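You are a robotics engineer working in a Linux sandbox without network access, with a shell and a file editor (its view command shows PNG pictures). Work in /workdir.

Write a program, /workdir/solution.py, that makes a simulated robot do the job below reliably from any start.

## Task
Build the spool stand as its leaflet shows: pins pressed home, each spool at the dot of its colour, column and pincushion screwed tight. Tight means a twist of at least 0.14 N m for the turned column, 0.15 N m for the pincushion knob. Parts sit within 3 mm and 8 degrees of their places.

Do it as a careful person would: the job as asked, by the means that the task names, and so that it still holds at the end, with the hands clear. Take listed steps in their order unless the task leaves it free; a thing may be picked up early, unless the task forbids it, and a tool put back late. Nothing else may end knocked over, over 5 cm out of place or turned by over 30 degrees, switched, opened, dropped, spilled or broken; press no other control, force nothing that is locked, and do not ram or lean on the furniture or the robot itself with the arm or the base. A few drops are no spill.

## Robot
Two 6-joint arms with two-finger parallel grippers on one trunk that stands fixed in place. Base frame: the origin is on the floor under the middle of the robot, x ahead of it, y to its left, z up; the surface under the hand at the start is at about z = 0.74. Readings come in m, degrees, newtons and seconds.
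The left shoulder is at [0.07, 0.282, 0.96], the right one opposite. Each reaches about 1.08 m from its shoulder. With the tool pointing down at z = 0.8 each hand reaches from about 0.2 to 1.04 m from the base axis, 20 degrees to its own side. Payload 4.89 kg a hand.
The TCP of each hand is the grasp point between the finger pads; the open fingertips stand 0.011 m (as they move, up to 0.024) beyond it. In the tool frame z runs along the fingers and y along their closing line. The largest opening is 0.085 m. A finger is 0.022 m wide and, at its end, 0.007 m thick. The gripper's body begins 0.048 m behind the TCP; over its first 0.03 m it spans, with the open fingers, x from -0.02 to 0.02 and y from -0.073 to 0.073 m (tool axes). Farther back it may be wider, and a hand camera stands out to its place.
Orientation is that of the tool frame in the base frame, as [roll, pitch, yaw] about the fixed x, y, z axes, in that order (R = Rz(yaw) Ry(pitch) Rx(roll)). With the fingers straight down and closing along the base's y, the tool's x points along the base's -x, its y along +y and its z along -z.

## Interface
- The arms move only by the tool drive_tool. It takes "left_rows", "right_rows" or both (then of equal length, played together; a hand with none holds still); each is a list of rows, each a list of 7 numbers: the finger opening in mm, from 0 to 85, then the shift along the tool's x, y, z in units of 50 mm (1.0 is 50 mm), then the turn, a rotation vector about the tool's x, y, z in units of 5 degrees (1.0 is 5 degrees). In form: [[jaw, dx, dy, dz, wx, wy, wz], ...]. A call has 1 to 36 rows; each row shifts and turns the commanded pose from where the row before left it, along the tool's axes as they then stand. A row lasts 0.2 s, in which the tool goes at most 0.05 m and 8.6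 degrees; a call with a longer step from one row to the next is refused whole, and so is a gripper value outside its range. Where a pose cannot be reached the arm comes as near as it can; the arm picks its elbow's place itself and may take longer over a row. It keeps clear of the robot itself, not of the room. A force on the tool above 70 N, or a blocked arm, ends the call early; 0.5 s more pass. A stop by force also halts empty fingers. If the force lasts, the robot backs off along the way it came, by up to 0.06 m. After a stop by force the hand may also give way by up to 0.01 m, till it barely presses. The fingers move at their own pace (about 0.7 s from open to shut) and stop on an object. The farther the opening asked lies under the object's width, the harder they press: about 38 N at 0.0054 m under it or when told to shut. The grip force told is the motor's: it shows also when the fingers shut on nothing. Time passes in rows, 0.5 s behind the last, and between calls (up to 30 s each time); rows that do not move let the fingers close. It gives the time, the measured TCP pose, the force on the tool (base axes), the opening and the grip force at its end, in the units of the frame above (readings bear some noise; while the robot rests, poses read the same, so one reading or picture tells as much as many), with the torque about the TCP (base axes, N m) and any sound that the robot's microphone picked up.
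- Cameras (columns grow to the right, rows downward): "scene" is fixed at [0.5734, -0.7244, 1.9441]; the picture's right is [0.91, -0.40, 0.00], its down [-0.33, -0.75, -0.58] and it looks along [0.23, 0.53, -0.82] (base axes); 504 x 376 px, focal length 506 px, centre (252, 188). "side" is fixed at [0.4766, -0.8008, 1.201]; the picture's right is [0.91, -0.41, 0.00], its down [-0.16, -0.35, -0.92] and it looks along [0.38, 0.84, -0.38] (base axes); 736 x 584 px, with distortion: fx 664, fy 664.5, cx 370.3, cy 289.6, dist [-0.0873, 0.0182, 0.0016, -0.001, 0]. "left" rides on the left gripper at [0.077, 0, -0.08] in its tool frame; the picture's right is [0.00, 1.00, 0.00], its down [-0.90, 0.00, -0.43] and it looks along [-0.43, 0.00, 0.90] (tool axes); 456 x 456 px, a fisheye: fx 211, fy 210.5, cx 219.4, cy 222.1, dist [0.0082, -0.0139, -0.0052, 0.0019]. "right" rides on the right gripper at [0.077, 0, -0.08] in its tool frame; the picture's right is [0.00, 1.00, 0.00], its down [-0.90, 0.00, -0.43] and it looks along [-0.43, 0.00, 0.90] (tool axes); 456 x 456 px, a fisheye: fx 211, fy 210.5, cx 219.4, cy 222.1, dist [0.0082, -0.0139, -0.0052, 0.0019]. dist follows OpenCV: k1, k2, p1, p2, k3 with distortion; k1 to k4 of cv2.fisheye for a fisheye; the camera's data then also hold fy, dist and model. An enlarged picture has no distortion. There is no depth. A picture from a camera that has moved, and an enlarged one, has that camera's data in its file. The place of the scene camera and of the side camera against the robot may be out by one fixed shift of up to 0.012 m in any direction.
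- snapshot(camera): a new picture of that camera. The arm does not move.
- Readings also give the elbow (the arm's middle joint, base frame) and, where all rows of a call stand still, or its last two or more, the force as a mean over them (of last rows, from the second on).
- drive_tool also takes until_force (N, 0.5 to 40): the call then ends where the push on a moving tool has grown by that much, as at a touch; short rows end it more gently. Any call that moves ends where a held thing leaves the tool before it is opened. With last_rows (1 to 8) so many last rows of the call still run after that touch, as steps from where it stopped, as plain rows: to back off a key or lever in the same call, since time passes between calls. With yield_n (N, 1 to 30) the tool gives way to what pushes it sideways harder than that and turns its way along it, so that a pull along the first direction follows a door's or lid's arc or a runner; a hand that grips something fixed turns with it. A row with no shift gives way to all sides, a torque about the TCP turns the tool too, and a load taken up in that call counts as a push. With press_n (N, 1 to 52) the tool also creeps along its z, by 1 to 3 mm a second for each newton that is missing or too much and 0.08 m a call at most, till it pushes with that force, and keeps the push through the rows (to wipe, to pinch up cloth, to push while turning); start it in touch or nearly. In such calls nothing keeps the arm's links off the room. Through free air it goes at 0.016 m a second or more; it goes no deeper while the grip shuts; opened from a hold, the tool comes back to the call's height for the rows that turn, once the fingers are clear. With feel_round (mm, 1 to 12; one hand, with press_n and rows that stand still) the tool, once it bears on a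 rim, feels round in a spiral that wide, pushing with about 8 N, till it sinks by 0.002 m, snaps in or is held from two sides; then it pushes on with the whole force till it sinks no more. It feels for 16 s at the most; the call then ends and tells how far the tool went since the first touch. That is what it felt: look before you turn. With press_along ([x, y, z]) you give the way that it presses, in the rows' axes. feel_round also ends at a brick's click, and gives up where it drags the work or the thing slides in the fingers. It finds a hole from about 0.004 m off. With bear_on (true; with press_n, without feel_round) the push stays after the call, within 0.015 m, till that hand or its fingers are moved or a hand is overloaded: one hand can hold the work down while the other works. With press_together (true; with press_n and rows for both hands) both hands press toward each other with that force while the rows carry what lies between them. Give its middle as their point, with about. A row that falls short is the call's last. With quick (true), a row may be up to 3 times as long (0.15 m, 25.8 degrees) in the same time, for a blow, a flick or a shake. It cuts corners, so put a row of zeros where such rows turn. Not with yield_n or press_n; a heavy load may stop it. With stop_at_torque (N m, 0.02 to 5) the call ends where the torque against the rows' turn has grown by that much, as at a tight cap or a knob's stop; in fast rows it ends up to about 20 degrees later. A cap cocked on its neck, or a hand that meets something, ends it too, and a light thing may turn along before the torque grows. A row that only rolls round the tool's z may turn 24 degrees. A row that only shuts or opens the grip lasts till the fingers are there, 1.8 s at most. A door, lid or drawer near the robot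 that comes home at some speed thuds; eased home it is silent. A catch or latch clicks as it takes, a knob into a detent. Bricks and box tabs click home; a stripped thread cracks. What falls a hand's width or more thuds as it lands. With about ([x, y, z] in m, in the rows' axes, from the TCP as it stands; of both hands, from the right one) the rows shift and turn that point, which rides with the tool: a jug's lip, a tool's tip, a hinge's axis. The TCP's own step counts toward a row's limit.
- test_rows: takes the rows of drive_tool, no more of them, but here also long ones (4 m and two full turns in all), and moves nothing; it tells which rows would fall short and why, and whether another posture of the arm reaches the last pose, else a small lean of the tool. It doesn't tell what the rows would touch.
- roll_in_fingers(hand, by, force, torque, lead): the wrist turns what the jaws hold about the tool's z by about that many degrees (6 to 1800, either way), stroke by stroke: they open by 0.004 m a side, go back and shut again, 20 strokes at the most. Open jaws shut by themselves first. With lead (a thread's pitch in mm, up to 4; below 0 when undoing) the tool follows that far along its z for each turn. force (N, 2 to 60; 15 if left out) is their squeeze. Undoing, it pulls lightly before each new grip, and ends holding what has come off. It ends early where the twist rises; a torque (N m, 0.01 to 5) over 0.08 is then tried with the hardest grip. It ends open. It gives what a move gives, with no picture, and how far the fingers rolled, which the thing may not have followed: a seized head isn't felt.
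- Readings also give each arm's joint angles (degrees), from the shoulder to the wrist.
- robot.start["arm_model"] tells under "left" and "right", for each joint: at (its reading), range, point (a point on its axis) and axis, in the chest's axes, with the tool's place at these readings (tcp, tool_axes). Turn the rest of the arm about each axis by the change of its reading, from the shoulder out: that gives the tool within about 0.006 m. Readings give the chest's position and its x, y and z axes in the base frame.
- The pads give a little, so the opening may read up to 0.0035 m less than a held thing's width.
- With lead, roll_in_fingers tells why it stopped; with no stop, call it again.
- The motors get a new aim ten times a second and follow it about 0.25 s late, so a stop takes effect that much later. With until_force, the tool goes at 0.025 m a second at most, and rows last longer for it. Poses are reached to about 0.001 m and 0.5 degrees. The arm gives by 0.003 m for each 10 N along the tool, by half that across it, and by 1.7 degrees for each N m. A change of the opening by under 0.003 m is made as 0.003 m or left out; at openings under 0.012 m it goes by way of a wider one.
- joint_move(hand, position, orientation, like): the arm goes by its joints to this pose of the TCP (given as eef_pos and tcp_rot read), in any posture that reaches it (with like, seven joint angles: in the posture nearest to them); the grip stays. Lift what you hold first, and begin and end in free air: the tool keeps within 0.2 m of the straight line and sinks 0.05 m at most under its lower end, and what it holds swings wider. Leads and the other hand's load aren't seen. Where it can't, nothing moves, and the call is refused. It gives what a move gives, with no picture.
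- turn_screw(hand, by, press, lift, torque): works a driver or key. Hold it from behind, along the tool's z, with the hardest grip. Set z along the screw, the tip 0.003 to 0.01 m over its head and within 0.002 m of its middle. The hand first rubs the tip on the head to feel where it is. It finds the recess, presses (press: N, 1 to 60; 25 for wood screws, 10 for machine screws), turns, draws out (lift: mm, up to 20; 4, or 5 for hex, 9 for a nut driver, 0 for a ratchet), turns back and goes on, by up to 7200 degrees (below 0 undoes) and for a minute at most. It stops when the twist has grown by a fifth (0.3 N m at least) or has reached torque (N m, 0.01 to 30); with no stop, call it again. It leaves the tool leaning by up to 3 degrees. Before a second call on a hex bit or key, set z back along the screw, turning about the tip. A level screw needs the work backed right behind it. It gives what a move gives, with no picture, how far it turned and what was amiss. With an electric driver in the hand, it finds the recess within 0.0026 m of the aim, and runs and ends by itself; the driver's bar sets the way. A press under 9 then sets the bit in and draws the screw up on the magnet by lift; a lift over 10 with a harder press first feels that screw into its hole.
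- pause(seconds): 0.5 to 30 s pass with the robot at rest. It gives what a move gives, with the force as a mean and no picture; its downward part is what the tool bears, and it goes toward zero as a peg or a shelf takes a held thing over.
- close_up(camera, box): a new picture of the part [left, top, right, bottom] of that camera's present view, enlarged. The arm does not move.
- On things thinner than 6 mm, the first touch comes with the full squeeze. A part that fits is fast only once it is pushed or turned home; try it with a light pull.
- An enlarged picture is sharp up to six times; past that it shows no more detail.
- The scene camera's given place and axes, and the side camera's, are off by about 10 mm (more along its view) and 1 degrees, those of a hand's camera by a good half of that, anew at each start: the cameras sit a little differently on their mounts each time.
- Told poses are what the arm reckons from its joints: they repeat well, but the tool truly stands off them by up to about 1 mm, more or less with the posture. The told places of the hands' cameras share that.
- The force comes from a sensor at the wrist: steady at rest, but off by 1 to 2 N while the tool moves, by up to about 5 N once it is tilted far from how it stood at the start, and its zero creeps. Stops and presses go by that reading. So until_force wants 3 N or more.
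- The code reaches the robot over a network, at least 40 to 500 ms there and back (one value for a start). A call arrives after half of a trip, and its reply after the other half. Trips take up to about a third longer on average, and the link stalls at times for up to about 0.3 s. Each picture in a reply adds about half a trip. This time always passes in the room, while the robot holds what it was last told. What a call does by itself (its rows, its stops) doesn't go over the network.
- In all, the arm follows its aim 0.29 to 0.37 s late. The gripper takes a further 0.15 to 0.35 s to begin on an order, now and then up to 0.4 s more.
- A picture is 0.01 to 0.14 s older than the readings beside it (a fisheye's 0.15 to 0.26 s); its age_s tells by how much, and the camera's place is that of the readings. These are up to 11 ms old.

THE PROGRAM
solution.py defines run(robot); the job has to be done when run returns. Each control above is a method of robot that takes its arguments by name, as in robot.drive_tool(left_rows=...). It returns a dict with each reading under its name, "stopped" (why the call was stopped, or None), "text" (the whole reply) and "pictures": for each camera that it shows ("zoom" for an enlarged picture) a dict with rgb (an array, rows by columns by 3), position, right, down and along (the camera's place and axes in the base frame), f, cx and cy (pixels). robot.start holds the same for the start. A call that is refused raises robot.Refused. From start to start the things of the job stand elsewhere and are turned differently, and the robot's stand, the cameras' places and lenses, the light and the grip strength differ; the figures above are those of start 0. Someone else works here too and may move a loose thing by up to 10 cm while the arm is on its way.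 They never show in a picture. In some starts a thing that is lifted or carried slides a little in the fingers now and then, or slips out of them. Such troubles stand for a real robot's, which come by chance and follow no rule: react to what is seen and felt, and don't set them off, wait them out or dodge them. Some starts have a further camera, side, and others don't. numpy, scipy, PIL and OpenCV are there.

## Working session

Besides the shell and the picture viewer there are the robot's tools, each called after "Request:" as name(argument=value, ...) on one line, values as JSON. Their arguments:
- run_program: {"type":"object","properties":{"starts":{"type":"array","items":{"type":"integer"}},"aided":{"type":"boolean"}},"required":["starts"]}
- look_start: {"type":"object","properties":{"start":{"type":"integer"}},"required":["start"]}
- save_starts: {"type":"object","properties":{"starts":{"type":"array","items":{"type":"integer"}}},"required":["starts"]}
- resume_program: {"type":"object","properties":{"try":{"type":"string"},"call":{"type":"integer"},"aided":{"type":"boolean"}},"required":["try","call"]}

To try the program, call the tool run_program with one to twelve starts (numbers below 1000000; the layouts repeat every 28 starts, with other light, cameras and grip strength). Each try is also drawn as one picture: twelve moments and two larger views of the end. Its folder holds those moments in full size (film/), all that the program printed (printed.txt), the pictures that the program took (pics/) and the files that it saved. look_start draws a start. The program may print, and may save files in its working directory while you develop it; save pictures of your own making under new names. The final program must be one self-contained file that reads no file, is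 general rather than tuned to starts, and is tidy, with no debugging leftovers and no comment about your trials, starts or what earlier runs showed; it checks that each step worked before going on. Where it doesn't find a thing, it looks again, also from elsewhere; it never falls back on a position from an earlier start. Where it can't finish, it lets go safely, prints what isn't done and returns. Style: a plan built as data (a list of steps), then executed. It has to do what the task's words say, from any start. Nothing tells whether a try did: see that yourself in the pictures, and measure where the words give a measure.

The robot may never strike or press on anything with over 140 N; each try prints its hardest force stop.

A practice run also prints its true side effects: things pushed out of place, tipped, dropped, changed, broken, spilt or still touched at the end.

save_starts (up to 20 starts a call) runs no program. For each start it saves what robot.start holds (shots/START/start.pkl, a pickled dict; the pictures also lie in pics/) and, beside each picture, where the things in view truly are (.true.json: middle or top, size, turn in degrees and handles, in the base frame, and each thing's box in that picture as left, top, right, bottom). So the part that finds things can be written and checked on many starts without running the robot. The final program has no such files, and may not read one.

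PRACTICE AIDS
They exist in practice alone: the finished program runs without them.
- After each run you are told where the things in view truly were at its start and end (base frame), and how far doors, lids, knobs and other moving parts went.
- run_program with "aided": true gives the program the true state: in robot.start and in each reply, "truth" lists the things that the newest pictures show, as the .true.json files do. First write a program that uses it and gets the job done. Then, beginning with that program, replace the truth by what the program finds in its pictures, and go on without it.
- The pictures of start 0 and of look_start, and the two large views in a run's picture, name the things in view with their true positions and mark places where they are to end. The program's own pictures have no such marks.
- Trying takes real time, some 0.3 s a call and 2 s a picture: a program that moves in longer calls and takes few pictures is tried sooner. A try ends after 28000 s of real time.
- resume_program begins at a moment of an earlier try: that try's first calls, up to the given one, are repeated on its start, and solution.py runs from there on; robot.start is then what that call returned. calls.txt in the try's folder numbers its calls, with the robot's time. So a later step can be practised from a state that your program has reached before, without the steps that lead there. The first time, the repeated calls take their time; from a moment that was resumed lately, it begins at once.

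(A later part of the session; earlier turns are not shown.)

```bash
cd /workdir; cut -c1-200 runs/010_start20/log.txt | sed -n 1,175p
```

```text
[0 0s] PREPARE
[1 1s]     l n3  [ 669.8  417.8 1051.3] roll -12.8 F [-0.2 -0.1  0.4] Tz -0.01 gap 85.3 gf 0.1  {'left_mean force': [-0.19, -0.01, 0.3], 'right_mean force': [-0.03, -0.09, 0.1]}
[2 2s]     l n1  [ 669.8  417.8 1051.3] roll -12.8 F [-0.1 -0.1  0.4] Tz 0.0 gap 85.3 gf 0.1  {'left_mean force': [-0.17, -0.01, 0.3], 'right_mean force': [-0.05, -0.11, 0.07]}
[3 4s]     r n3  [ 549.4 -109.2 1082.3] roll 19.1 F [ 0.3 -0.3  0.2] Tz 0.0 gap 85.3 gf 0.0  {'left_mean force': [-0.24, -0.02, 0.28], 'right_mean force': [-0.03, -0.11, 0.1]}
[4 4s]     r n1  [ 549.4 -109.2 1082.3] roll 19.1 F [0.  0.  0.1] Tz 0.0 gap 85.3 gf 0.1  {'left_mean force': [-0.2, -0.04, 0.27], 'right_mean force': [-0.05, -0.1, 0.06]}
[5 8s]     r n11  [ 419.9 -399.6 1099.9] roll -18.6 F [0.  0.4 0.2] Tz 0.0 gap 85.3 gf 0.1  {'left_mean force': [-0.11, 0.45, 0.02], 'right_mean force': [-0.3, -0.16, -0.2]}
[6 10s]     l n9  [ 483.2  260.  1180.6] roll 4.2 F [-0.2  0.1  0.2] Tz -0.02 gap 85.3 gf 0.1  {'left_mean force': [-0.75, -0.37, 0.04], 'right_mean force': [0.07, 0.2, 0.07]}
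[13 13s]     l n7  [ 419.8  399.6 1099.9] roll -18.7 F [ 0.4 -0.5  0.3] Tz 0.01 gap 85.3 gf 0.2  {'left_mean force': [-0.74, -0.04, -0.43], 'right_mean force': [-0.05, 0.01, -0.21]}
[14 15s]     r n7  [ 484.6 -260.  1180.2] roll 4.2 F [-0.2  0.4  0.1] Tz -0.04 gap 85.3 gf 0.1  {'left_mean force': [0.43, -0.5, 0.6], 'right_mean force': [-0.1, 1.27, 0.36]}
[20 15s]   recognise leaflet 0.63 [1098.7 -148.9  782.2] tipped 0
[20 15s]   recognise base 0.78 [809.3 181.1 750.9] tipped 0
[20 15s]   recognise rack 0.82 [807.5 398.4 752.1] tipped 0
[20 15s]   recognise column 0.65 [911.2 348.5 755.7] tipped 90
[21 48s]     r n7  [ 420.4 -399.8 1100.6] roll -18.7 F [0.  0.4 0. ] Tz -0.01 gap 85.3 gf 0.0  {'left_mean force': [0.5, 0.1, 0.54], 'right_mean force': [-0.62, -0.26, -0.2]}
[22 54s]     l n26  [792.3 111.1 902.7] roll -160.4 F [ 0.  -0.7 -0.1] Tz 0.1 gap 85.3 gf 0.1  {'left_mean force': [0.04, -0.82, -0.13], 'right_mean force': [0.16, 0.49, 0.06]}
[23 54s]   settle base score 0.79 moved [ 2.9 -5.  -3.3] at [812.2 176.1 747.6] truth-est [-1.2  0.9  3.9]
[24 59s]     l n13  [738.2 263.2 880.2] roll -157.7 F [-2.   0.2  1.5] Tz -0.01 gap 85.3 gf 0.1  {'left_mean force': [-2.0, 0.09, 1.32], 'right_mean force': [-0.21, 0.39, 0.04]}
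[25 59s]   settle base score 0.76 moved [ 4.3 -8.2 -1. ] at [813.5 172.8 749.9] truth-est [-2.5  4.2  1.6]
[26 62s]     l n10  [709.4 220.3 880.7] roll -94.4 F [-1.4  0.2  0. ] Tz -0.04 gap 85.3 gf 0.1  {'left_mean force': [-1.56, 0.36, 0.35], 'right_mean force': [-0.15, 0.33, -0.01]}
[27 62s]   settle base score 0.78 moved [ 5.8 -5.1 -0.6] at [815.1 176.  750.4] truth-est [-4.1  1.   1.1]
[28 66s]     l n10  [789.9 215.5 914.7] roll -54.6 F [-0.4  0.4 -0.4] Tz 0.0 gap 85.3 gf 0.0  {'left_mean force': [-0.7, 0.09, -0.42], 'right_mean force': [-0.16, 0.32, 0.17]}
[29 66s]   settle base score 0.80 moved [ 3.7 -3.7 -3.1] at [813.  177.4 747.8] truth-est [-2.  -0.4  3.7]
[30 70s]     l n10  [769.9 181.7 914.9] roll 8.2 F [0.2 0.2 0.5] Tz -0.02 gap 85.3 gf 0.0  {'left_mean force': [-0.09, 0.03, 0.27], 'right_mean force': [-0.11, 0.23, 0.17]}
[31 70s]   settle base score 0.82 moved [ 2.  -2.6 -3.1] at [811.2 178.5 747.8] truth-est [-0.2 -1.5  3.7]
[32 75s]     l n15  [816.4 215.1 916. ] roll 97.0 F [-1.2  0.5  0.4] Tz -0.02 gap 85.3 gf 0.0  {'left_mean force': [-1.03, 0.3, 0.59], 'right_mean force': [-0.11, 0.1, 0.21]}
[33 75s]   settle base score 0.75 moved [-0.3 -6.4 -3.2] at [809.  174.7 747.8] truth-est [2.  2.3 3.7]
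[33 75s] calibrated left [-1.3  0.3 -4.2] [-2.5 -2.  -3. ] 0.67 [811.1 176.4 740. ]
[34 80s]     l n16  [ 420.3  400.4 1099.6] roll -18.6 F [-0.1  0.  -0.4] Tz 0.0 gap 85.3 gf 0.1  {'left_mean force': [-0.51, 0.19, -0.47], 'right_mean force': [0.08, 0.0, 0.29]}
[35 86s]     r n26  [773.7 209.5 911.6] roll 154.7 F [-0.1  0.2  0.2] Tz -0.02 gap 85.3 gf 0.1  {'left_mean force': [0.16, -0.33, -0.29], 'right_mean force': [-0.11, 0.81, 0.24]}
[36 86s]   settle base score 0.78 moved [-2.8 -0.7  1.1] at [808.3 175.7 753.1] truth-est [ 2.7  1.3 -1.6]
[37 92s]     r n15  [774.6 118.8 905.2] roll 44.3 F [0.1 0.  0.1] Tz 0.01 gap 85.3 gf 0.2  {'left_mean force': [-0.76, -0.06, -0.58], 'right_mean force': [0.28, 0.09, -0.01]}
[38 92s]   settle base score 0.82 moved [ 0.8 -0.9  1.4] at [811.9 175.5 753.4] truth-est [-0.9  1.5 -1.9]
[39 96s]     r n14  [736.6 142.8 898.5] roll -27.4 F [-0.2  0.4 -0.1] Tz -0.03 gap 85.3 gf 0.0  {'left_mean force': [-0.63, -0.18, -0.52], 'right_mean force': [-0.01, 0.27, 0.26]}
[40 96s]   settle base score 0.80 moved [-0.3  3.3  2.3] at [810.8 179.7 754.3] truth-est [ 0.2 -2.7 -2.8]
[41 101s]     r n11  [719.5 211.9 887.5] roll -78.7 F [-0.4  1.2  0.2] Tz -0.13 gap 85.3 gf 0.2  {'left_mean force': [-0.57, -0.5, -0.73], 'right_mean force': [-0.25, 1.04, 0.59]}
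[42 101s]   settle base score 0.81 moved [-3.   3.9  0.3] at [808.1 180.3 752.3] truth-est [ 2.9 -3.3 -0.8]
[43 105s]     r n12  [848.   95.5 894. ] roll -139.2 F [ 0.4  0.2 -0.1] Tz 0.02 gap 85.3 gf 0.1  {'left_mean force': [-0.19, -0.67, -0.59], 'right_mean force': [0.18, 0.34, 0.26]}
[44 105s]   settle base score 0.69 moved [-3.4  1.5  1.9] at [807.6 177.9 753.9] truth-est [ 3.4 -0.9 -2.4]
[45 109s]     r n10  [735.6 176.5 901.8] roll -148.4 F [0.2 1.2 0.1] Tz -0.14 gap 85.3 gf 0.0  {'left_mean force': [0.09, -0.5, 0.05], 'right_mean force': [-0.11, 0.48, 0.43]}
[46 109s]   settle base score 0.82 moved [-4.5  1.4  0.1] at [806.6 177.8 752.1] truth-est [ 4.4 -0.8 -0.6]
[46 109s] calibrated right [-0.1 -3.4  1.2] [-0.7  0.9  1.3] 0.12 [810.1 177.6 740. ]
[47 117s]     r n26  [ 420.6 -400.1 1099.4] roll -18.6 F [0.7 0.5 0.7] Tz -0.01 gap 85.3 gf 0.0  {'left_mean force': [-0.41, 0.22, -0.28], 'right_mean force': [-0.1, 0.25, 0.23]}
[48 119s]     l n7  [ 483.2  259.9 1179.9] roll 3.8 F [-0.3 -0.1  0.2] Tz -0.02 gap 85.3 gf 0.1  {'left_mean force': [-0.27, -0.94, 0.61], 'right_mean force': [0.44, 0.25, 0.55]}
[55 122s]     l n7  [ 420.   399.9 1099.7] roll -18.9 F [ 0.3 -0.2 -0.5] Tz -0.01 gap 85.3 gf 0.0  {'left_mean force': [-0.54, 0.29, -0.68], 'right_mean force': [0.4, 0.12, 0.56]}
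[56 124s]     r n7  [ 484.5 -260.7 1180. ] roll 4.0 F [-0.2  0.6  0.1] Tz -0.06 gap 85.3 gf 0.1  {'left_mean force': [0.2, -0.25, -0.32], 'right_mean force': [0.12, 1.38, 0.75]}
[62 124s]   recognise leaflet 0.63 [1094.  -148.3  782.2] tipped 0
[62 124s]   recognise base 0.79 [811.7 176.7 752.1] tipped 0
[62 124s]   recognise rack 0.79 [809.6 395.3 752.6] tipped 0
[62 124s]   recognise column 0.62 [908.6 348.  755.9] tipped 90
[62 124s]   recognise deck 0.67 [1019.2  358.2  752.9] tipped 0
[62 124s]   recognise red spool 0.80 [754.5 -65.1 764.6] tipped 0
[62 124s]   recognise yellow spool 0.69 [881.6  -8.8 764.6] tipped 0
[62 124s]   recognise green spool 0.80 [ 812.6 -193.2  764.6] tipped 0
[62 124s]   recognise blue spool 0.79 [741.2  37.5 764.6] tipped 0
[62 124s]   recognise pink spool 0.75 [ 917.4 -153.9  764.6] tipped 0
[62 124s]   recognise knob 0.78 [ 674.6 -155.1  758.7] tipped 0
[62 124s]   recognise bobbin 1 0.58 [862.6 -75.4 745.7] tipped 0
[62 124s]   recognise bobbin 2 0.55 [956.   35.8 745.7] tipped 0
[62 124s]   recognise thimble 0.45 [ 860.8 -210.5  751.3] tipped 0
[63 157s]     r n7  [ 420.1 -400.2 1099.4] roll -18.6 F [0.3 0.7 0.1] Tz -0.01 gap 85.3 gf 0.0  {'left_mean force': [0.09, -0.08, -0.36], 'right_mean force': [-0.24, -0.06, -0.01]}
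[64 160s]     l n11  [ 716.3  259.5 1079.1] roll 2.1 F [-0.2  1.3  0. ] Tz 0.0 gap 85.3 gf 0.0  {'left_mean force': [0.18, 0.11, -0.08], 'right_mean force': [0.55, 0.37, 0.24]}
[71 164s]     l n11  [ 420.   399.5 1098.8] roll -18.9 F [ 0.2 -0.4 -0.2] Tz 0.0 gap 85.3 gf 0.0  {'left_mean force': [-0.52, 0.01, -0.5], 'right_mean force': [0.13, 0.11, 0.19]}
[72 167s]     r n11  [ 717.8 -259.8 1079.2] roll 2.3 F [0.1 0.1 0.3] Tz -0.01 gap 85.3 gf 0.0  {'left_mean force': [-0.14, -0.74, -0.14], 'right_mean force': [0.56, 0.52, 0.25]}
[78 167s]   recognise thimble 0.52 [ 864.2 -211.   751.1] tipped 0
[78 167s] STEP base
[78 167s]  take base left slant 0 for slide [640. 130. 740.]
[79 175s]     r n11  [ 420.6 -400.3 1099.7] roll -18.6 F [0.2 0.4 0.4] Tz 0.0 gap 85.3 gf 0.1  {'left_mean force': [0.09, 0.09, -0.04], 'right_mean force': [-0.44, 0.05, -0.11]}
[80 179s]     l n17  [812.  176.9 860.7] roll 1.6 F [ 0.   0.  -0.6] Tz 0.0 gap 24.5 gf 0.1  {'left_mean force': [0.59, -0.38, -0.57], 'right_mean force': [0.15, 0.31, 0.57]}
[81 179s]   settle base score 0.76 moved [ 0.  -0.2 -0.4] at [811.7 176.5 751.7] truth-est [-0.7  0.5 -0.2]
[82 181s]     l n3  [812.1 177.1 860.8] roll 1.6 F [ 0.1 -0.1 -0.3] Tz -0.01 gap 24.5 gf 0.1  {'left_mean force': [0.06, -0.11, -0.36], 'right_mean force': [0.23, 0.22, 0.47]}
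[83 186s]     l n17 {'until_force': 5} [812.  176.9 790.3] roll 1.6 F [0.1 0.4 0.1] Tz 0.0 gap 24.5 gf 0.0  {'left_mean force': [0.08, 0.49, 0.14], 'right_mean force': [0.22, 0.23, 0.51]}
[84 187s]     l n1  [812.  176.7 790.4] roll 1.6 F [-0.1 -0.5  0.3] Tz -0.01 gap 7.2 gf 42.7  {'left_mean force': [-0.18, 0.03, 0.38], 'right_mean force': [0.23, 0.2, 0.49]}
[85 193s]     l n25  [639.8 129.6 790.8] roll 8.2 F [ 1.9  0.3 -0.4] Tz 0.0 gap 7.2 gf 43.0  {'left_mean force': [2.28, 0.46, 0.0], 'right_mean force': [0.24, 0.28, 0.59]}
[85 193s]       left 0.1
[85 193s]  release base left to go 0.1
[86 194s]     l n1  [639.8 129.6 790.8] roll 8.2 F [ 0.3  0.1 -0.4] Tz 0.01 gap 24.1 gf 0.1  {'left_mean force': [0.78, -0.05, -0.26], 'right_mean force': [0.21, 0.26, 0.56]}
[87 196s]     l n7  [639.8 129.5 860.4] roll 8.2 F [ 0.1 -0.2 -0.9] Tz -0.02 gap 24.1 gf 0.1  {'left_mean force': [-0.18, -0.06, -0.64], 'right_mean force': [0.2, 0.28, 0.62]}
[88 196s]   settle base score 0.78 moved [-0.3  0.  -0. ] at [639.2 129.5 752. ] truth-est [-0.2  1.5 -0.5]
[88 196s] STEP column
[88 196s]  take column left slant -60 for stand [610. -60. 740.]
[89 202s]     l n14  [909.9 355.  842.1] roll 28.2 F [-0.5  0.5  0.9] Tz -0.05 gap 36.0 gf 0.0  {'left_mean force': [-0.32, 0.64, 0.29], 'right_mean force': [0.17, 0.09, 0.54]}
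[90 202s]   settle column score 0.36 moved [ 3.9 16.9 -0.1] at [911.9 365.5 755.7] truth-est [-11.9   7.5   0.3]
[90 202s] TROUBLE the column is not where it was
[90 202s] PREPARE
[91 203s]     l n3  [909.9 354.9 842.1] roll 28.2 F [-0.5  0.4  0.9] Tz -0.06 gap 36.0 gf 0.0  {'left_mean force': [-0.46, 0.4, 0.86], 'right_mean force': [0.18, 0.01, 0.46]}
[92 205s]     l n1  [909.9 354.9 842.1] roll 28.2 F [-0.5  0.2  0.7] Tz -0.06 gap 50.0 gf 0.1  {'left_mean force': [-0.44, 0.39, 0.85], 'right_mean force': [0.18, -0.03, 0.43]}
[93 206s]     r n3  [ 420.8 -400.4 1099.7] roll -18.6 F [ 0.2 -0.1  0.1] Tz -0.01 gap 85.3 gf 0.1  {'left_mean force': [-0.48, 0.38, 0.83], 'right_mean force': [0.21, -0.03, 0.41]}
[94 207s]     r n1  [ 420.8 -400.4 1099.7] roll -18.6 F [0.1 0.  0.2] Tz 0.0 gap 85.3 gf 0.0  {'left_mean force': [-0.48, 0.37, 0.84], 'right_mean force': [0.23, 0.0, 0.42]}
[95 211s]     l n18  [ 483.5  259.9 1180.1] roll 4.0 F [-0.4 -0.3  0.3] Tz 0.01 gap 85.0 gf 0.1  {'left_mean force': [-0.88, 0.05, -0.03], 'right_mean force': [0.31, 0.13, 0.29]}
[102 214s]     l n7  [ 419.8  399.7 1099.5] roll -18.5 F [ 0.   0.2 -0.3] Tz 0.01 gap 85.0 gf 0.0  {'left_mean force': [-0.43, 0.58, -0.59], 'right_mean force': [0.17, 0.2, 0.36]}
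[103 217s]     r n7  [ 484.4 -260.7 1179.9] roll 4.0 F [-0.1  0.5  0. ] Tz -0.06 gap 85.3 gf 0.1  {'left_mean force': [0.17, 0.16, -0.4], 'right_mean force': [0.35, 1.35, 0.53]}
[109 217s]   recognise leaflet 0.64 [1094.9 -148.2  782.4] tipped 0
[109 217s]   recognise base 0.80 [639.2 129.9 752.5] tipped 0
[109 217s]   recognise rack 0.78 [809.6 395.  753.1] tipped 0
[109 217s]   recognise column 0.73 [902.8 371.6 755.6] tipped 90
[109 217s]   recognise deck 0.69 [1020.7  357.1  752.9] tipped 0
[109 217s]   recognise red spool 0.80 [755.3 -64.8 764.4] tipped 0
[109 217s]   recognise yellow spool 0.67 [881.7 -10.8 764.3] tipped 0
[109 217s]   recognise green spool 0.77 [ 813.4 -193.1  764.4] tipped 0
[109 217s]   recognise blue spool 0.79 [742.1  37.9 764.4] tipped 0
[109 217s]   recognise pink spool 0.75 [ 918.4 -153.8  764.4] tipped 0
[109 217s]   recognise knob 0.77 [ 675.  -155.   758.8] tipped 0
[109 217s]   recognise bobbin 1 0.61 [863.4 -75.2 745.7] tipped 0
[109 217s]   recognise bobbin 2 0.56 [955.7  35.5 745.7] tipped 0
[109 217s]   recognise thimble 0.43 [ 864.7 -210.9  751.2] tipped 0
[110 236s]     r n7  [ 420.2 -400.3 1099.9] roll -18.7 F [0.2 0.4 0.4] Tz -0.01 gap 85.3 gf 0.0  {'left_mean force': [0.14, 0.27, -0.37], 'right_mean force': [-0.3, -0.02, 0.24]}
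[111 239s]     l n11  [ 717.3  259.3 1079. ] roll 2.3 F [-0.1  0.2  0. ] Tz 0.0 gap 85.0 gf 0.0  {'left_mean force': [0.63, -0.32, -0.02], 'right_mean force': [0.26, 0.47, 0.37]}
[118 243s]     l n11  [ 419.6  399.4 1099.2] roll -18.5 F [-0.1 -0.6 -0.1] Tz 0.0 gap 85.0 gf 0.1  {'left_mean force': [-0.67, 0.08, -0.56], 'right_mean force': [0.41, 0.35, 0.57]}
[119 246s]     r n11  [ 717.8 -260.  1079.5] roll 2.2 F [0.  0.2 0.6] Tz -0.01 gap 85.3 gf 0.2  {'left_mean force': [-0.3, -0.09, 0.17], 'right_mean force': [0.7, 0.59, 0.51]}
[125 246s]   recognise thimble 0.52 [ 864.1 -210.7  751.1] tipped 0
[125 246s] STEP column
[125 246s]  take column left slant -60 for stand [610. -60. 740.]
[126 251s]     r n11  [ 420.2 -400.  1099.7] roll -18.7 F [0.6 0.3 0.2] Tz -0.01 gap 85.3 gf 0.1  {'left_mean force': [-0.48, -0.07, -0.14], 'right_mean force': [-0.26, 0.18, -0.12]}
[127 255s]     l n17  [903.7 373.6 836.8] roll 46.8 F [-1.2  0.5  0.3] Tz 0.0 gap 36.0 gf 0.0  {'left_mean force': [-0.63, 0.51, 0.58], 'right_mean force': [-0.12, 0.57, 0.33]}
[128 255s]   settle column score 0.70 moved [-2.8  0.7 -0.3] at [900.2 372.2 755.3] truth-est [-0.2  0.8  0.7]
[129 257s]     l n3  [900.9 374.9 827.1] roll 46.7 F [-0.6  1.   0.1] Tz -0.03 gap 36.0 gf 0.0  {'left_mean force': [-0.48, 0.91, 0.0], 'right_mean force': [-0.04, 0.7, 0.34]}
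[130 258s]     l n3  [900.9 374.8 827.2] roll 46.7 F [-0.4  0.9  0.4] Tz -0.03 gap 36.0 gf 0.0  {'left_mean force': [-0.53, 0.95, 0.21], 'right_mean force': [-0.07, 0.67, 0.33]}
[131 262s]     l n15 {'until_force': 5} [900.7 375.  766.9] roll 46.7 F [-0.8  0.4  0.4] Tz -0.03 gap 36.0 gf 0.0  {'left_mean force': [-0.74, 0.36, 0.3], 'right_mean force': [-0.1, 0.69, 0.33]}
[132 264s]     l n1  [900.7 375.  767. ] roll 46.7 F [-0.7  0.1  0.7] Tz -0.02 gap 25.6 gf 42.8  {'left_mean force': [-0.67, 0.27, 0.55], 'right_mean force': [-0.07, 0.68, 0.32]}
[133 264s]   fit column in hand share 0.90 moved [-0.4  0.5 -0.1] turned [-0.1  1.6  0.2] at [900.  372.8 755.2] truth-est [0.  0.2 0.8]
[134 266s]     l n5  [900.8 374.6 797.2] roll 46.7 F [-0.7  0.7 -1. ] Tz -0.04 gap 25.6 gf 43.2  {'left_mean force': [-0.75, 0.64, -0.73], 'right_mean force': [-0.05, 0.67, 0.32]}
[135 273s]     l n29  [599.7 -54.5 861.7] roll 2.9 F [-2.6  0.1  1. ] Tz 0.01 gap 25.6 gf 42.7  {'left_mean force': [-2.52, -0.14, 1.23], 'right_mean force': [0.24, 0.18, 0.31]}
[136 273s]   fit column in hand share 0.91 moved [-0.  -0.1  0.5] turned [ 0.2 -1.  -0.3] at [611.1 -60.7 860.2] truth-est [-0.1  1.7 -0.2]
[137 275s]     l n5  [598.9 -54.  825.4] roll 2.7 F [-2.1  0.3  1.8] Tz -0.04 gap 25.6 gf 42.1  {'left_mean force': [-2.13, 0.19, 1.59], 'right_mean force': [0.29, 0.18, 0.28]}
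[138 276s]     l n3  [598.9 -54.  825.4] roll 2.7 F [-2.1  0.2  1.8] Tz -0.03 gap 25.6 gf 42.6  {'left_mean force': [-2.09, 0.28, 1.79], 'right_mean force': [0.31, 0.18, 0.27]}
[139 278s]     l n6 {'until_force': 4} [599.1 -54.1 818.3] roll 2.7 F [-2.4  0.1  2.8] Tz -0.01 gap 25.6 gf 43.0 stopped in row 6 (left hand): the force on the tool changed by as much as was asked; th
[139 278s]       left 0.9
[139 278s]       left 0.9
[139 278s]       left 0.9
[139 278s]  release column left to go 0.9
[140 279s]     l n1  [599.1 -54.1 818.2] roll 2.7 F [-2.5  0.2  2.2] Tz -0.01 gap 45.4 gf 0.0  {'left_mean force': [-2.36, 0.23, 2.34], 'right_mean force': [0.27, 0.18, 0.27]}
[141 282s]     l n7  [599.3 -54.1 887.8] roll 2.7 F [-2.5  0.1  1.5] Tz -0.02 gap 45.4 gf 0.2  {'left_mean force': [-2.65, 0.18, 1.31], 'right_mean force': [0.24, 0.2, 0.3]}
[141 282s]  take column left slant 0 for screw [639.2 129.9 764.5]
[142 287s]     l n12  [610.5 -59.6 931.4] roll 3.4 F [ 0.8 -0.4 -0.8] Tz -0.01 gap 45.4 gf 0.0  {'left_mean force': [-0.34, 0.15, -0.53], 'right_mean force': [0.38, 0.46, 0.36]}
[143 287s]   settle column score 0.55 moved [ 1.2 -0.1  0.4] at [611.2 -60.1 816.2] truth-est [ 0.8  1.1 -0.2]
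[144 288s]     l n3  [610.5 -59.7 931.4] roll 3.4 F [ 0.8 -0.4 -0.8] Tz 0.0 gap 45.4 gf 0.1  {'left_mean force': [0.76, -0.5, -0.79], 'right_mean force': [0.34, 0.4, 0.34]}
[145 292s]     l n16 {'until_force': 5} [611.  -60.8 861.5] roll 4.0 F [ 0.  -0.1  0.1] Tz 0.02 gap 45.4 gf 0.0  {'left_mean force': [0.05, -0.05, -0.22], 'right_mean force': [0.32, 0.43, 0.33]}
[146 294s]     l n1  [611.  -60.8 861.6] roll 4.0 F [0.  0.2 0.4] Tz 0.03 gap 31.3 gf 42.3  {'left_mean force': [0.0, 0.14, 0.15], 'right_mean force': [0.35, 0.45, 0.34]}
[147 294s]   fit column in hand share 0.66 moved [ 0.5 -0.5 -0.5] turned [-0.4 -0.2 -0. ] at [610.5 -60.3 816.6] truth-est [ 0.5  0.3 -0.6]
[148 296s]     l n5  [610.9 -60.8 891.4] roll 4.0 F [-0.4 -0.1 -1. ] Tz 0.0 gap 31.3 gf 42.8  {'left_mean force': [-0.35, -0.08, -0.74], 'right_mean force': [0.35, 0.44, 0.31]}
[149 300s]     l n12  [640.3 129.8 943.2] roll -7.1 F [ 0.2 -0.2 -1.2] Tz 0.0 gap 31.3 gf 42.5  {'left_mean force': [0.51, -0.26, -1.53], 'right_mean force': [0.18, 0.63, 0.18]}
[150 300s]   fit column in hand share 0.66 moved [ 0.7  0.2 -1.1] turned [-0.1  0.1  0. ] at [638.9 130.3 899.3] truth-est [ 1.1  0.7 -1.3]
[151 300s]   fit base share 0.97 moved [ 0.2  0.1 -0.1] turned [0. 0. 0.] at [639.3 129.9 752.4] truth-est [-0.3  1.1 -0.9]
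[152 302s]     l n5  [641.  129.5 905.4] roll -6.6 F [ 0.  -0.5 -0.8] Tz 0.0 gap 31.3 gf 42.4  {'left_mean force': [0.16, -0.4, -0.98], 'right_mean force': [0.27, 0.61, 0.06]}
[153 303s]     l n3  [641.  129.5 905.3] roll -6.6 F [ 0.1 -0.6 -0.8] Tz -0.01 gap 31.3 gf 42.4  {'left_mean force': [0.04, -0.43, -0.75], 'right_mean force': [0.26, 0.65, 0.08]}
[154 305s]     l n10 {'until_force': 4} [641.2 129.6 897.4] roll -6.6 F [ 0.1 -0.2 -0.6] Tz 0.01 gap 31.3 gf 43.4 stopped in row 5 (left hand): the force on the tool changed by as much as was asked; t
[154 305s]       left 13.4
[155 307s]     l n8 {'press_n': 7.2} [639.5 129.5 889.4] roll -6.5 F [-4.5  2.6  6.4] Tz 0.01 gap 31.3 gf 43.3  {'left_mean force': [-2.78, 1.21, 3.72], 'right_mean force': [0.29, 0.59, 0.08]}
[155 307s]       left 5.4
[155 307s]       left 5.4
[156 310s]     l n8 {'press_n': 9.2} [639.5 129.4 889.2] roll -6.5 F [-4.9  2.8  8.4] Tz 0.02 gap 31.3 gf 42.7  {'left_mean force': [-5.14, 2.8, 8.17], 'right_mean force': [0.26, 0.56, 0.08]}
[157 315s]     l n21 {'press_n': 9.2, 'stop_at_torque': 0.08} [639.3 129.3 888.7] roll -158.1 F [ 0.9 -0.5  8.1] Tz 0.03 gap 31.3 gf 43.0  
[158 316s]     l n3  [638.8 129.5 888.7] roll -158.3 F [ 1.8 -1.1  0.8] Tz 0.01 gap 31.3 gf 42.3  {'left_mean force': [2.15, -0.93, 0.33], 'right_mean force': [0.25, 0.59, 0.14]}
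[159 317s]     l n1  [638.1 129.7 887.6] roll -158.3 F [-0.6  0.2  0. ] Tz 0.01 gap 46.1 gf 0.1  {'left_mean force': [0.49, -0.47, 0.36], 'right_mean force': [0.22, 0.61, 0.13]}
[160 319s]     l n3  [639.6 129.1 889.9] roll -158.4 F [-0.7  0.2 -0.6] Tz 0.0 gap 46.1 gf 0.1  {'left_mean force': [-0.41, 0.08, -0.56], 'right_mean force': [0.25, 0.56, 0.11]}
[161 323s]     l n17  [639.4 128.9 889.8] roll 160.0 F [-0.4 -0.1 -0.7] Tz 0.02 gap 46.1 gf 0.1  {'left_mean force': [-0.18, 0.1, -0.57], 'right_mean force': [0.26, 0.63, 0.14]}
[162 324s]     l n3  [639.4 128.9 889.9] roll 160.0 F [-0.4  0.1 -0.9] Tz 0.01 gap 46.1 gf 0.0  {'left_mean force': [-0.3, -0.03, -0.76], 'right_mean force': [0.3, 0.64, 0.14]}
[163 326s]     l n1  [639.5 129.  890. ] roll 160.0 F [ 0.2  0.5 -0.1] Tz 0.04 gap 31.3 gf 43.1  {'left_mean force': [-0.1, 0.18, -0.49], 'right_mean force': [0.29, 0.63, 0.15]}
[164 333s]     l n34 {'press_n': 9.1, 'stop_at_torque': 0.08} [642.1 129.  889. ] roll -96.0 F [2.  2.1 8.2] Tz 0.02 gap 31.3 gf 42.2  
[165 336s]     l n9 {'press_n': 9.1, 'stop_at_torque': 0.08} [642.3 128.5 888.8] roll -151.7 F [4.5 0.8 7.8] Tz 0.04 gap 31.3 gf 42.7  
[166 337s]     l n3  [641.6 128.6 889. ] roll -151.8 F [ 3.1 -0.9  3.5] Tz -0.03 gap 31.3 gf 43.5  {'left_mean force': [3.32, -1.07, 2.55], 'right_mean force': [0.28, 0.7, 0.32]}
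[167 340s]     l n3  [640.5 128.8 889.4] roll -151.8 F [-0.4  0.2 -0.7] Tz 0.0 gap 31.3 gf 42.7  {'left_mean force': [0.09, -0.24, 0.08], 'right_mean force': [0.33, 0.71, 0.32]}
[168 342s]     l n1  [640.4 128.7 889.7] roll -151.8 F [-0.5  0.7  0.1] Tz 0.0 gap 44.6 gf 0.0  {'left_mean force': [0.11, 0.47, -0.5], 'right_mean force': [0.32, 0.69, 0.3]}
[169 343s]     l n3  [641.5 129.  890.8] roll -151.9 F [ 0.2  0.8 -0.1] Tz -0.01 gap 44.6 gf 0.0  {'left_mean force': [0.16, 0.85, -0.15], 'right_mean force': [0.28, 0.7, 0.3]}
[170 347s]     l n17  [641.1 128.9 890.6] roll 159.6 F [-0.2  1.   0.1] Tz 0.0 gap 44.6 gf 0.2  {'left_mean force': [-0.14, 0.54, 0.03], 'right_mean force': [0.33, 0.69, 0.26]}
[171 349s]     l n3  [641.1 129.  890.6] roll 159.6 F [-0.2  1.   0.2] Tz 0.0 gap 44.6 gf 0.1  {'left_mean force': [-0.22, 0.79, 0.16], 'right_mean force': [0.3, 0.71, 0.29]}
[172 350s]     l n1  [640.7 128.8 890.9] roll 159.5 F [-0.9 -1.6  0.3] Tz 0.0 gap 31.3 gf 42.8  {'left_mean force': [-0.69, -0.64, 0.32], 'right_mean force': [0.26, 0.71, 0.27]}
[173 362s]     l n34 {'press_n': 10.2, 'stop_at_torque': 0.08} [642.3 130.2 889.5] roll -96.1 F [-2.4  3.2 10.5] Tz 0.01 gap 31.3 gf 42.7  
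[174 364s]     l n9 {'press_n': 10.2, 'stop_at_torque': 0.08} [642.7 129.7 889.3] roll -152.3 F [ 0.3  1.5 10.5] Tz 0.04 gap 31.3 gf 42.8  
[175 365s]     l n3  [642.6 129.6 889.2] roll -152.3 F [0.9 2.  0.4] Tz 0.02 gap 31.3 gf 42.7  {'left_mean force': [0.71, 2.14, 0.53], 'right_mean force': [0.33, 0.69, 0.28]}
[176 367s]     l n1  [641.2 129.  888.3] roll -152.3 F [ 0.  -0.3  0.3] Tz 0.0 gap 44.6 gf 0.1  {'left_mean force': [0.31, 0.48, 0.46], 'right_mean force': [0.35, 0.69, 0.25]}
[177 368s]     l n3  [641.6 129.9 887.3] roll -152.3 F [ 0.  -0.1 -0.3] Tz -0.01 gap 44.6 gf 0.0  {'left_mean force': [0.13, -0.13, -0.18], 'right_mean force': [0.35, 0.7, 0.27]}
[178 372s]     l n17  [641.4 129.8 887.7] roll 159.9 F [-0.2  0.4 -0.3] Tz 0.01 gap 44.6 gf 0.1  {'left_mean force': [-0.15, 0.22, -0.43], 'right_mean force': [0.35, 0.73, 0.28]}
[179 374s]     l n3  [641.4 129.8 887.7] roll 159.8 F [-0.4  0.3 -0.5] Tz 0.01 gap 44.6 gf 0.1  {'left_mean force': [-0.35, 0.37, -0.47], 'right_mean force': [0.38, 0.76, 0.26]}
[180 375s]     l n1  [641.5 129.8 887.8] roll 159.8 F [ 0.2  1.  -0.5] Tz -0.03 gap 31.7 gf 42.8  {'left_mean force': [-0.15, 0.67, -0.33], 'right_mean force': [0.37, 0.73, 0.25]}
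```

```bash
cd /workdir; cat > lg <<'E'
#!/bin/bash
# lg RUN [from] [to] : compact log
sed -E "s/ +\{'left_mean force.*'right_mean force': \[[^]]*\]\}//; s/stopped in row ([0-9]+) \((left|right) hand\):/STOP\1/; s/the force on the tool changed by as much.*/force/; s/the torque grew.*/torque/; s/ gf [0-9.]+//; s/'//g; s/  +/ /g" runs/$1/log.txt | awk -F'[][ ]' -v a=${2:-0} -v b=${3:-99999} '$2>=a && $2<=b' | cut -c1-${W:-230}
E
chmod +x lg; ./lg 010_start20 181 262 | grep -v recognise; tail -1 runs/010_*/log.txt
```

```text
[181 387s] l n34 {press_n: 9.5, stop_at_torque: 0.08} [642.6 129.8 887. ] roll -95.8 F [-6.8 -2.7 9.5] Tz 0.02 gap 31.7 
[182 389s] l n10 {press_n: 9.5, stop_at_torque: 0.08} [642.6 129.8 886.9] roll -124.3 F [ 0.3 0. -0.1] Tz -0.12 gap 31.7 STOP8 torque
[183 390s] l n1 [642.6 129.8 886.8] roll -124.2 F [ 0.3 0.2 -0.6] Tz 0.02 gap 44.6
[184 392s] l n3 [641.9 131.2 886.7] roll -124.3 F [-0.4 -0.1 -0.7] Tz 0.0 gap 44.6
[185 395s] l n15 [641.7 131. 886.6] roll 160.1 F [ 0.4 0.5 -0.1] Tz 0.0 gap 44.6
[186 397s] l n3 [641.7 131. 886.6] roll 160.0 F [0.3 0.5 0.1] Tz 0.0 gap 44.6
[187 398s] l n1 [641.7 131.1 886.7] roll 160.0 F [0.3 0.5 0.2] Tz 0.01 gap 31.7
[188 401s] l n8 {press_n: 8.1} [641.9 131.1 886.7] roll 156.6 F [-1.9 1.1 9.4] Tz 0.15 gap 31.7
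[189 403s] l n8 {press_n: 8.1} [642. 131.2 886.7] roll 152.6 F [-2.1 1. 7.8] Tz 0.19 gap 31.7
[190 405s] l n8 {press_n: 8.1} [642.1 131.3 886.7] roll 148.5 F [-1.9 1.4 7.1] Tz 0.22 gap 31.7
[191 408s] l n8 {press_n: 8.1} [642.2 131.4 886.7] roll 144.8 F [-1.9 1.8 7.7] Tz 0.24 gap 31.7
[192 410s] l n8 {press_n: 8.1} [642.3 131.4 886.6] roll 140.8 F [-2. 1.3 8.8] Tz 0.32 gap 31.7
[192 410s] left 1.4
[192 410s] release column left to go 1.4
[193 411s] l n3 [642.2 130.9 886.7] roll 140.4 F [ 2.6 1. -0.3] Tz 0.03 gap 31.7
[194 412s] l n1 [641.8 130.9 886.6] roll 140.4 F [ 0.4 0. -0.6] Tz 0.01 gap 45.4
[195 415s] l n7 [641.6 130.9 956.9] roll 140.4 F [ 0.2 0.2 -0.2] Tz -0.02 gap 45.4
[196 415s] fit base share 1.00 moved [ 3.7 -0.3 -0.1] turned [0. 0. 0.9] at [643. 129.7 752.3] truth-est [ 0. 0.3 -0.8]
[197 415s] fit column share 0.66 moved [ 0.4 -0.6 2.3] turned [ 0. 0. -0.] at [643.4 129.1 842.3] truth-est [-0.4 0.9 -2.3]
[197 415s] STEP pin 1
[197 415s] take pin 1 left slant 0 for press [651.9 76.5 750.3]
[198 422s] l n25 [815.2 315. 892.3] roll -43.8 F [-0.3 0. -0.7] Tz 0.01 gap 24.1
[199 422s] settle pin 1 score 0.41 moved [ 3.1 -3.6 -0.1] at [817.6 311.6 781. ] truth-est [-7.6 44.4 0. ]
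[200 423s] l n3 [818.2 311.6 881.7] roll -43.5 F [ 0.1 -0.2 0.2] Tz -0.01 gap 24.1
[201 425s] l n3 [818.2 311.7 881.9] roll -43.5 F [-0.2 -0.4 0.1] Tz 0.0 gap 24.1
[202 428s] l n15 {until_force: 5} [818.3 311.5 822.4] roll -43.5 F [ 0.1 0.1 -0.3] Tz 0.02 gap 24.1
[203 430s] l n1 [818.3 311.5 822.4] roll -43.5 F [ 0. 0.2 -0.3] Tz 0.01 gap 6.1
[204 430s] fit pin 1 in hand share 0.63 moved [ 1.2 0.2 -0.2] turned [-0.1 -0.2 0. ] at [816.8 312.5 781.2] truth-est [-6.8 43.5 -0.2]
[205 432s] l n5 [818. 310.9 852.4] roll -43.4 F [ 0.2 0.3 -0.9] Tz -0.01 gap 6.1
[206 436s] l n14 [652.4 75.2 884.7] roll -31.3 F [ 0.5 0.3 -0.9] Tz 0.03 gap 6.1
[207 436s] fit pin 1 in hand share 0.66 moved [ 0.2 0.1 -1.2] turned [-0.2 0.4 -0. ] at [651. 76.8 844.8] truth-est [159. 279.2 -63.8]
[208 436s] fit base share 0.71 moved [-0.3 -0.4 -0.1] turned [ 0. 0. -0.] at [642.7 129.3 752.2] truth-est [ 0.3 0.7 -0.7]
[209 438s] l n5 [652.7 74.9 847.1] roll -32.0 F [ 0.6 0. -0.8] Tz 0.02 gap 6.1
[210 439s] l n3 [652.7 74.9 847.2] roll -32.0 F [ 0.5 0.4 -0.8] Tz 0.02 gap 6.1
[211 441s] l n10 {until_force: 4} [652.9 74.7 840.4] roll -32.0 F [0.5 0.2 0.2] Tz 0.01 gap 6.1 STOP5 force
[211 441s] left 15.3
[212 443s] l n8 {press_n: 7.2} [653.1 74.6 840.4] roll -31.9 F [-1. 0.7 6.4] Tz 0.01 gap 6.1
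[212 443s] left 15.3
[213 460s] l n8 {press_n: 7.2, feel_round: 3} [651.8 76.6 839.5] roll -32.9 F [-2.3 -2.1 9.2] Tz 0.04 gap 6.1 {left_mean force: [0.21, 0.21, 6.65], right_mean force: [0.2, 0.84, 0.57], the left tool went since the first touch: [-0
[213 460s] left 14.4
[214 461s] l n3 [652.2 77.4 840.3] roll -31.8 F [ 0.5 -0.1 -1. ] Tz 0.0 gap 6.1
[215 463s] l n6 [651.9 78.1 884.6] roll -31.9 F [-0.2 -0.2 -1.3] Tz -0.02 gap 6.1
[216 463s] fit pin 1 in hand share 0.75 moved [ 0.5 0.4 -1.2] turned [-0.1 0.6 0. ] at [650.4 80.1 845.9] truth-est [159.6 275.9 -64.9]
[217 463s] fit base share 0.67 moved [ 0.1 0.3 -0.2] turned [ 0. 0. -0.1] at [642.8 129.6 752. ] truth-est [ 0.2 0.4 -0.5]
[218 465s] l n5 [653.7 74.8 846. ] roll -32.0 F [-0.3 0.5 -0.7] Tz 0.0 gap 6.1
[219 467s] l n3 [653.7 74.8 845.9] roll -32.0 F [-0.3 0.6 -0.8] Tz 0.0 gap 6.1
[220 468s] l n11 {until_force: 4} [653.3 74.5 839.5] roll -32.0 F [0. 0.2 0.3] Tz -0.01 gap 6.1 STOP5 force
[220 468s] left 15.7
[221 471s] l n8 {press_n: 7.2} [653.3 74.3 839.5] roll -32.0 F [0. 0. 6.] Tz 0.01 gap 6.1
[221 471s] left 15.7
[222 488s] l n8 {press_n: 7.2, feel_round: 3} [652.9 76.3 838.2] roll -32.9 F [-2.9 -2. 6.6] Tz 0.03 gap 6.1 {left_mean force: [0.12, 0.12, 6.54], right_mean force: [0.07, 0.94, 0.71], the left tool went since the first touch: [-0
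[222 488s] left 14.5
[223 489s] l n3 [653. 77.4 838.4] roll -32.5 F [-0.2 -0.5 0.3] Tz 0.01 gap 6.1
[224 491s] l n6 [653.2 77.1 883. ] roll -32.5 F [-0.3 0.8 -0.7] Tz -0.02 gap 6.1
[225 491s] fit pin 1 in hand share 0.68 moved [ 0.5 -0.2 -0.8] turned [ 0. 0.6 -0. ] at [651.4 78.7 845.1] truth-est [158.6 277.3 -64.1]
[226 491s] fit base share 0.67 moved [-0. -0.3 -0.1] turned [0. 0. 0.] at [642.8 129.4 751.9] truth-est [ 0.2 0.6 -0.4]
[227 493s] l n5 [653.2 75. 844.7] roll -31.9 F [ 0.1 -0.1 -0.1] Tz 0.0 gap 6.1
[228 494s] l n3 [653.3 75.1 844.7] roll -31.9 F [ 0.1 -0.1 -0.2] Tz 0.02 gap 6.1
[229 496s] l n10 {until_force: 4} [653. 75. 838.2] roll -31.8 F [0.1 0.4 0.1] Tz 0.01 gap 6.1 STOP4 force
[229 496s] left 15.4
[230 498s] l n8 {press_n: 7.8} [653.2 74.8 838.2] roll -31.8 F [-1.2 1. 6.6] Tz 0.01 gap 6.1
[230 498s] left 15.4
[231 515s] l n8 {press_n: 7.8, feel_round: 3} [656.3 75.3 837. ] roll -32.7 F [-1.6 1.1 4.7] Tz 0.01 gap 6.1 {left_mean force: [-0.38, -0.08, 7.01], right_mean force: [0.07, 0.89, 0.78], the left tool went since the first touch: [
[231 515s] left 14.2
[232 516s] l n3 [656.2 75.3 837. ] roll -31.7 F [-0.1 0.7 -0.5] Tz -0.01 gap 6.1
[233 518s] l n6 [655.9 75.4 881.5] roll -31.7 F [-0.1 -0.3 -1.1] Tz -0.02 gap 6.1
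[233 518s] TROUBLE the pin 1 does not go in
[233 518s] PREPARE
[234 520s] l n3 [655.9 75.4 881.5] roll -31.7 F [-0.2 -0.2 -1.1] Tz -0.01 gap 6.1
[235 521s] r n3 [ 420.5 -400. 1099.6] roll -18.7 F [-0.1 0.8 0.8] Tz 0.02 gap 85.3
[236 522s] r n1 [ 420.5 -400. 1099.6] roll -18.7 F [-0.1 0.8 0.9] Tz 0.02 gap 85.3
[237 526s] l n14 [ 483.2 261.4 1178.1] roll 4.0 F [0. 0. 0.] Tz -0.01 gap 6.1
[244 529s] l n7 [ 420.4 399.8 1099.2] roll -19.0 F [ 0.2 0.3 -0.2] Tz 0.01 gap 6.1
[245 531s] r n7 [ 484.2 -259.8 1179.6] roll 3.9 F [-0.6 1.3 0.4] Tz -0.08 gap 85.3
[251 531s] fit base share 0.64 moved [1. 0.3 0.1] turned [0. 0. 0.1] at [643.8 129.7 752. ] truth-est [-0.8 0.3 -0.5]
[251 531s] fit base share 0.69 moved [-1.1 -0.1 0. ] turned [0. 0. 0.1] at [642.7 129.6 752. ] truth-est [ 0.3 0.4 -0.5]
[252 540s] r n7 [ 420.2 -399.9 1099.7] roll -19.0 F [0. 1.3 0.9] Tz 0.0 gap 85.3
[253 543s] l n11 [ 717. 259.8 1079.5] roll 2.1 F [ 0.8 -0.1 -1.2] Tz 0.0 gap 6.1
[260 547s] l n11 [ 420.3 399.3 1098.8] roll -18.7 F [ 0.2 -0.4 -0.7] Tz 0.0 gap 6.1
[261 550s] r n11 [ 718.4 -260.1 1079.1] roll 2.1 F [-0.2 0.8 0.6] Tz 0.0 gap 85.3tail: option used in invalid context -- 1
```

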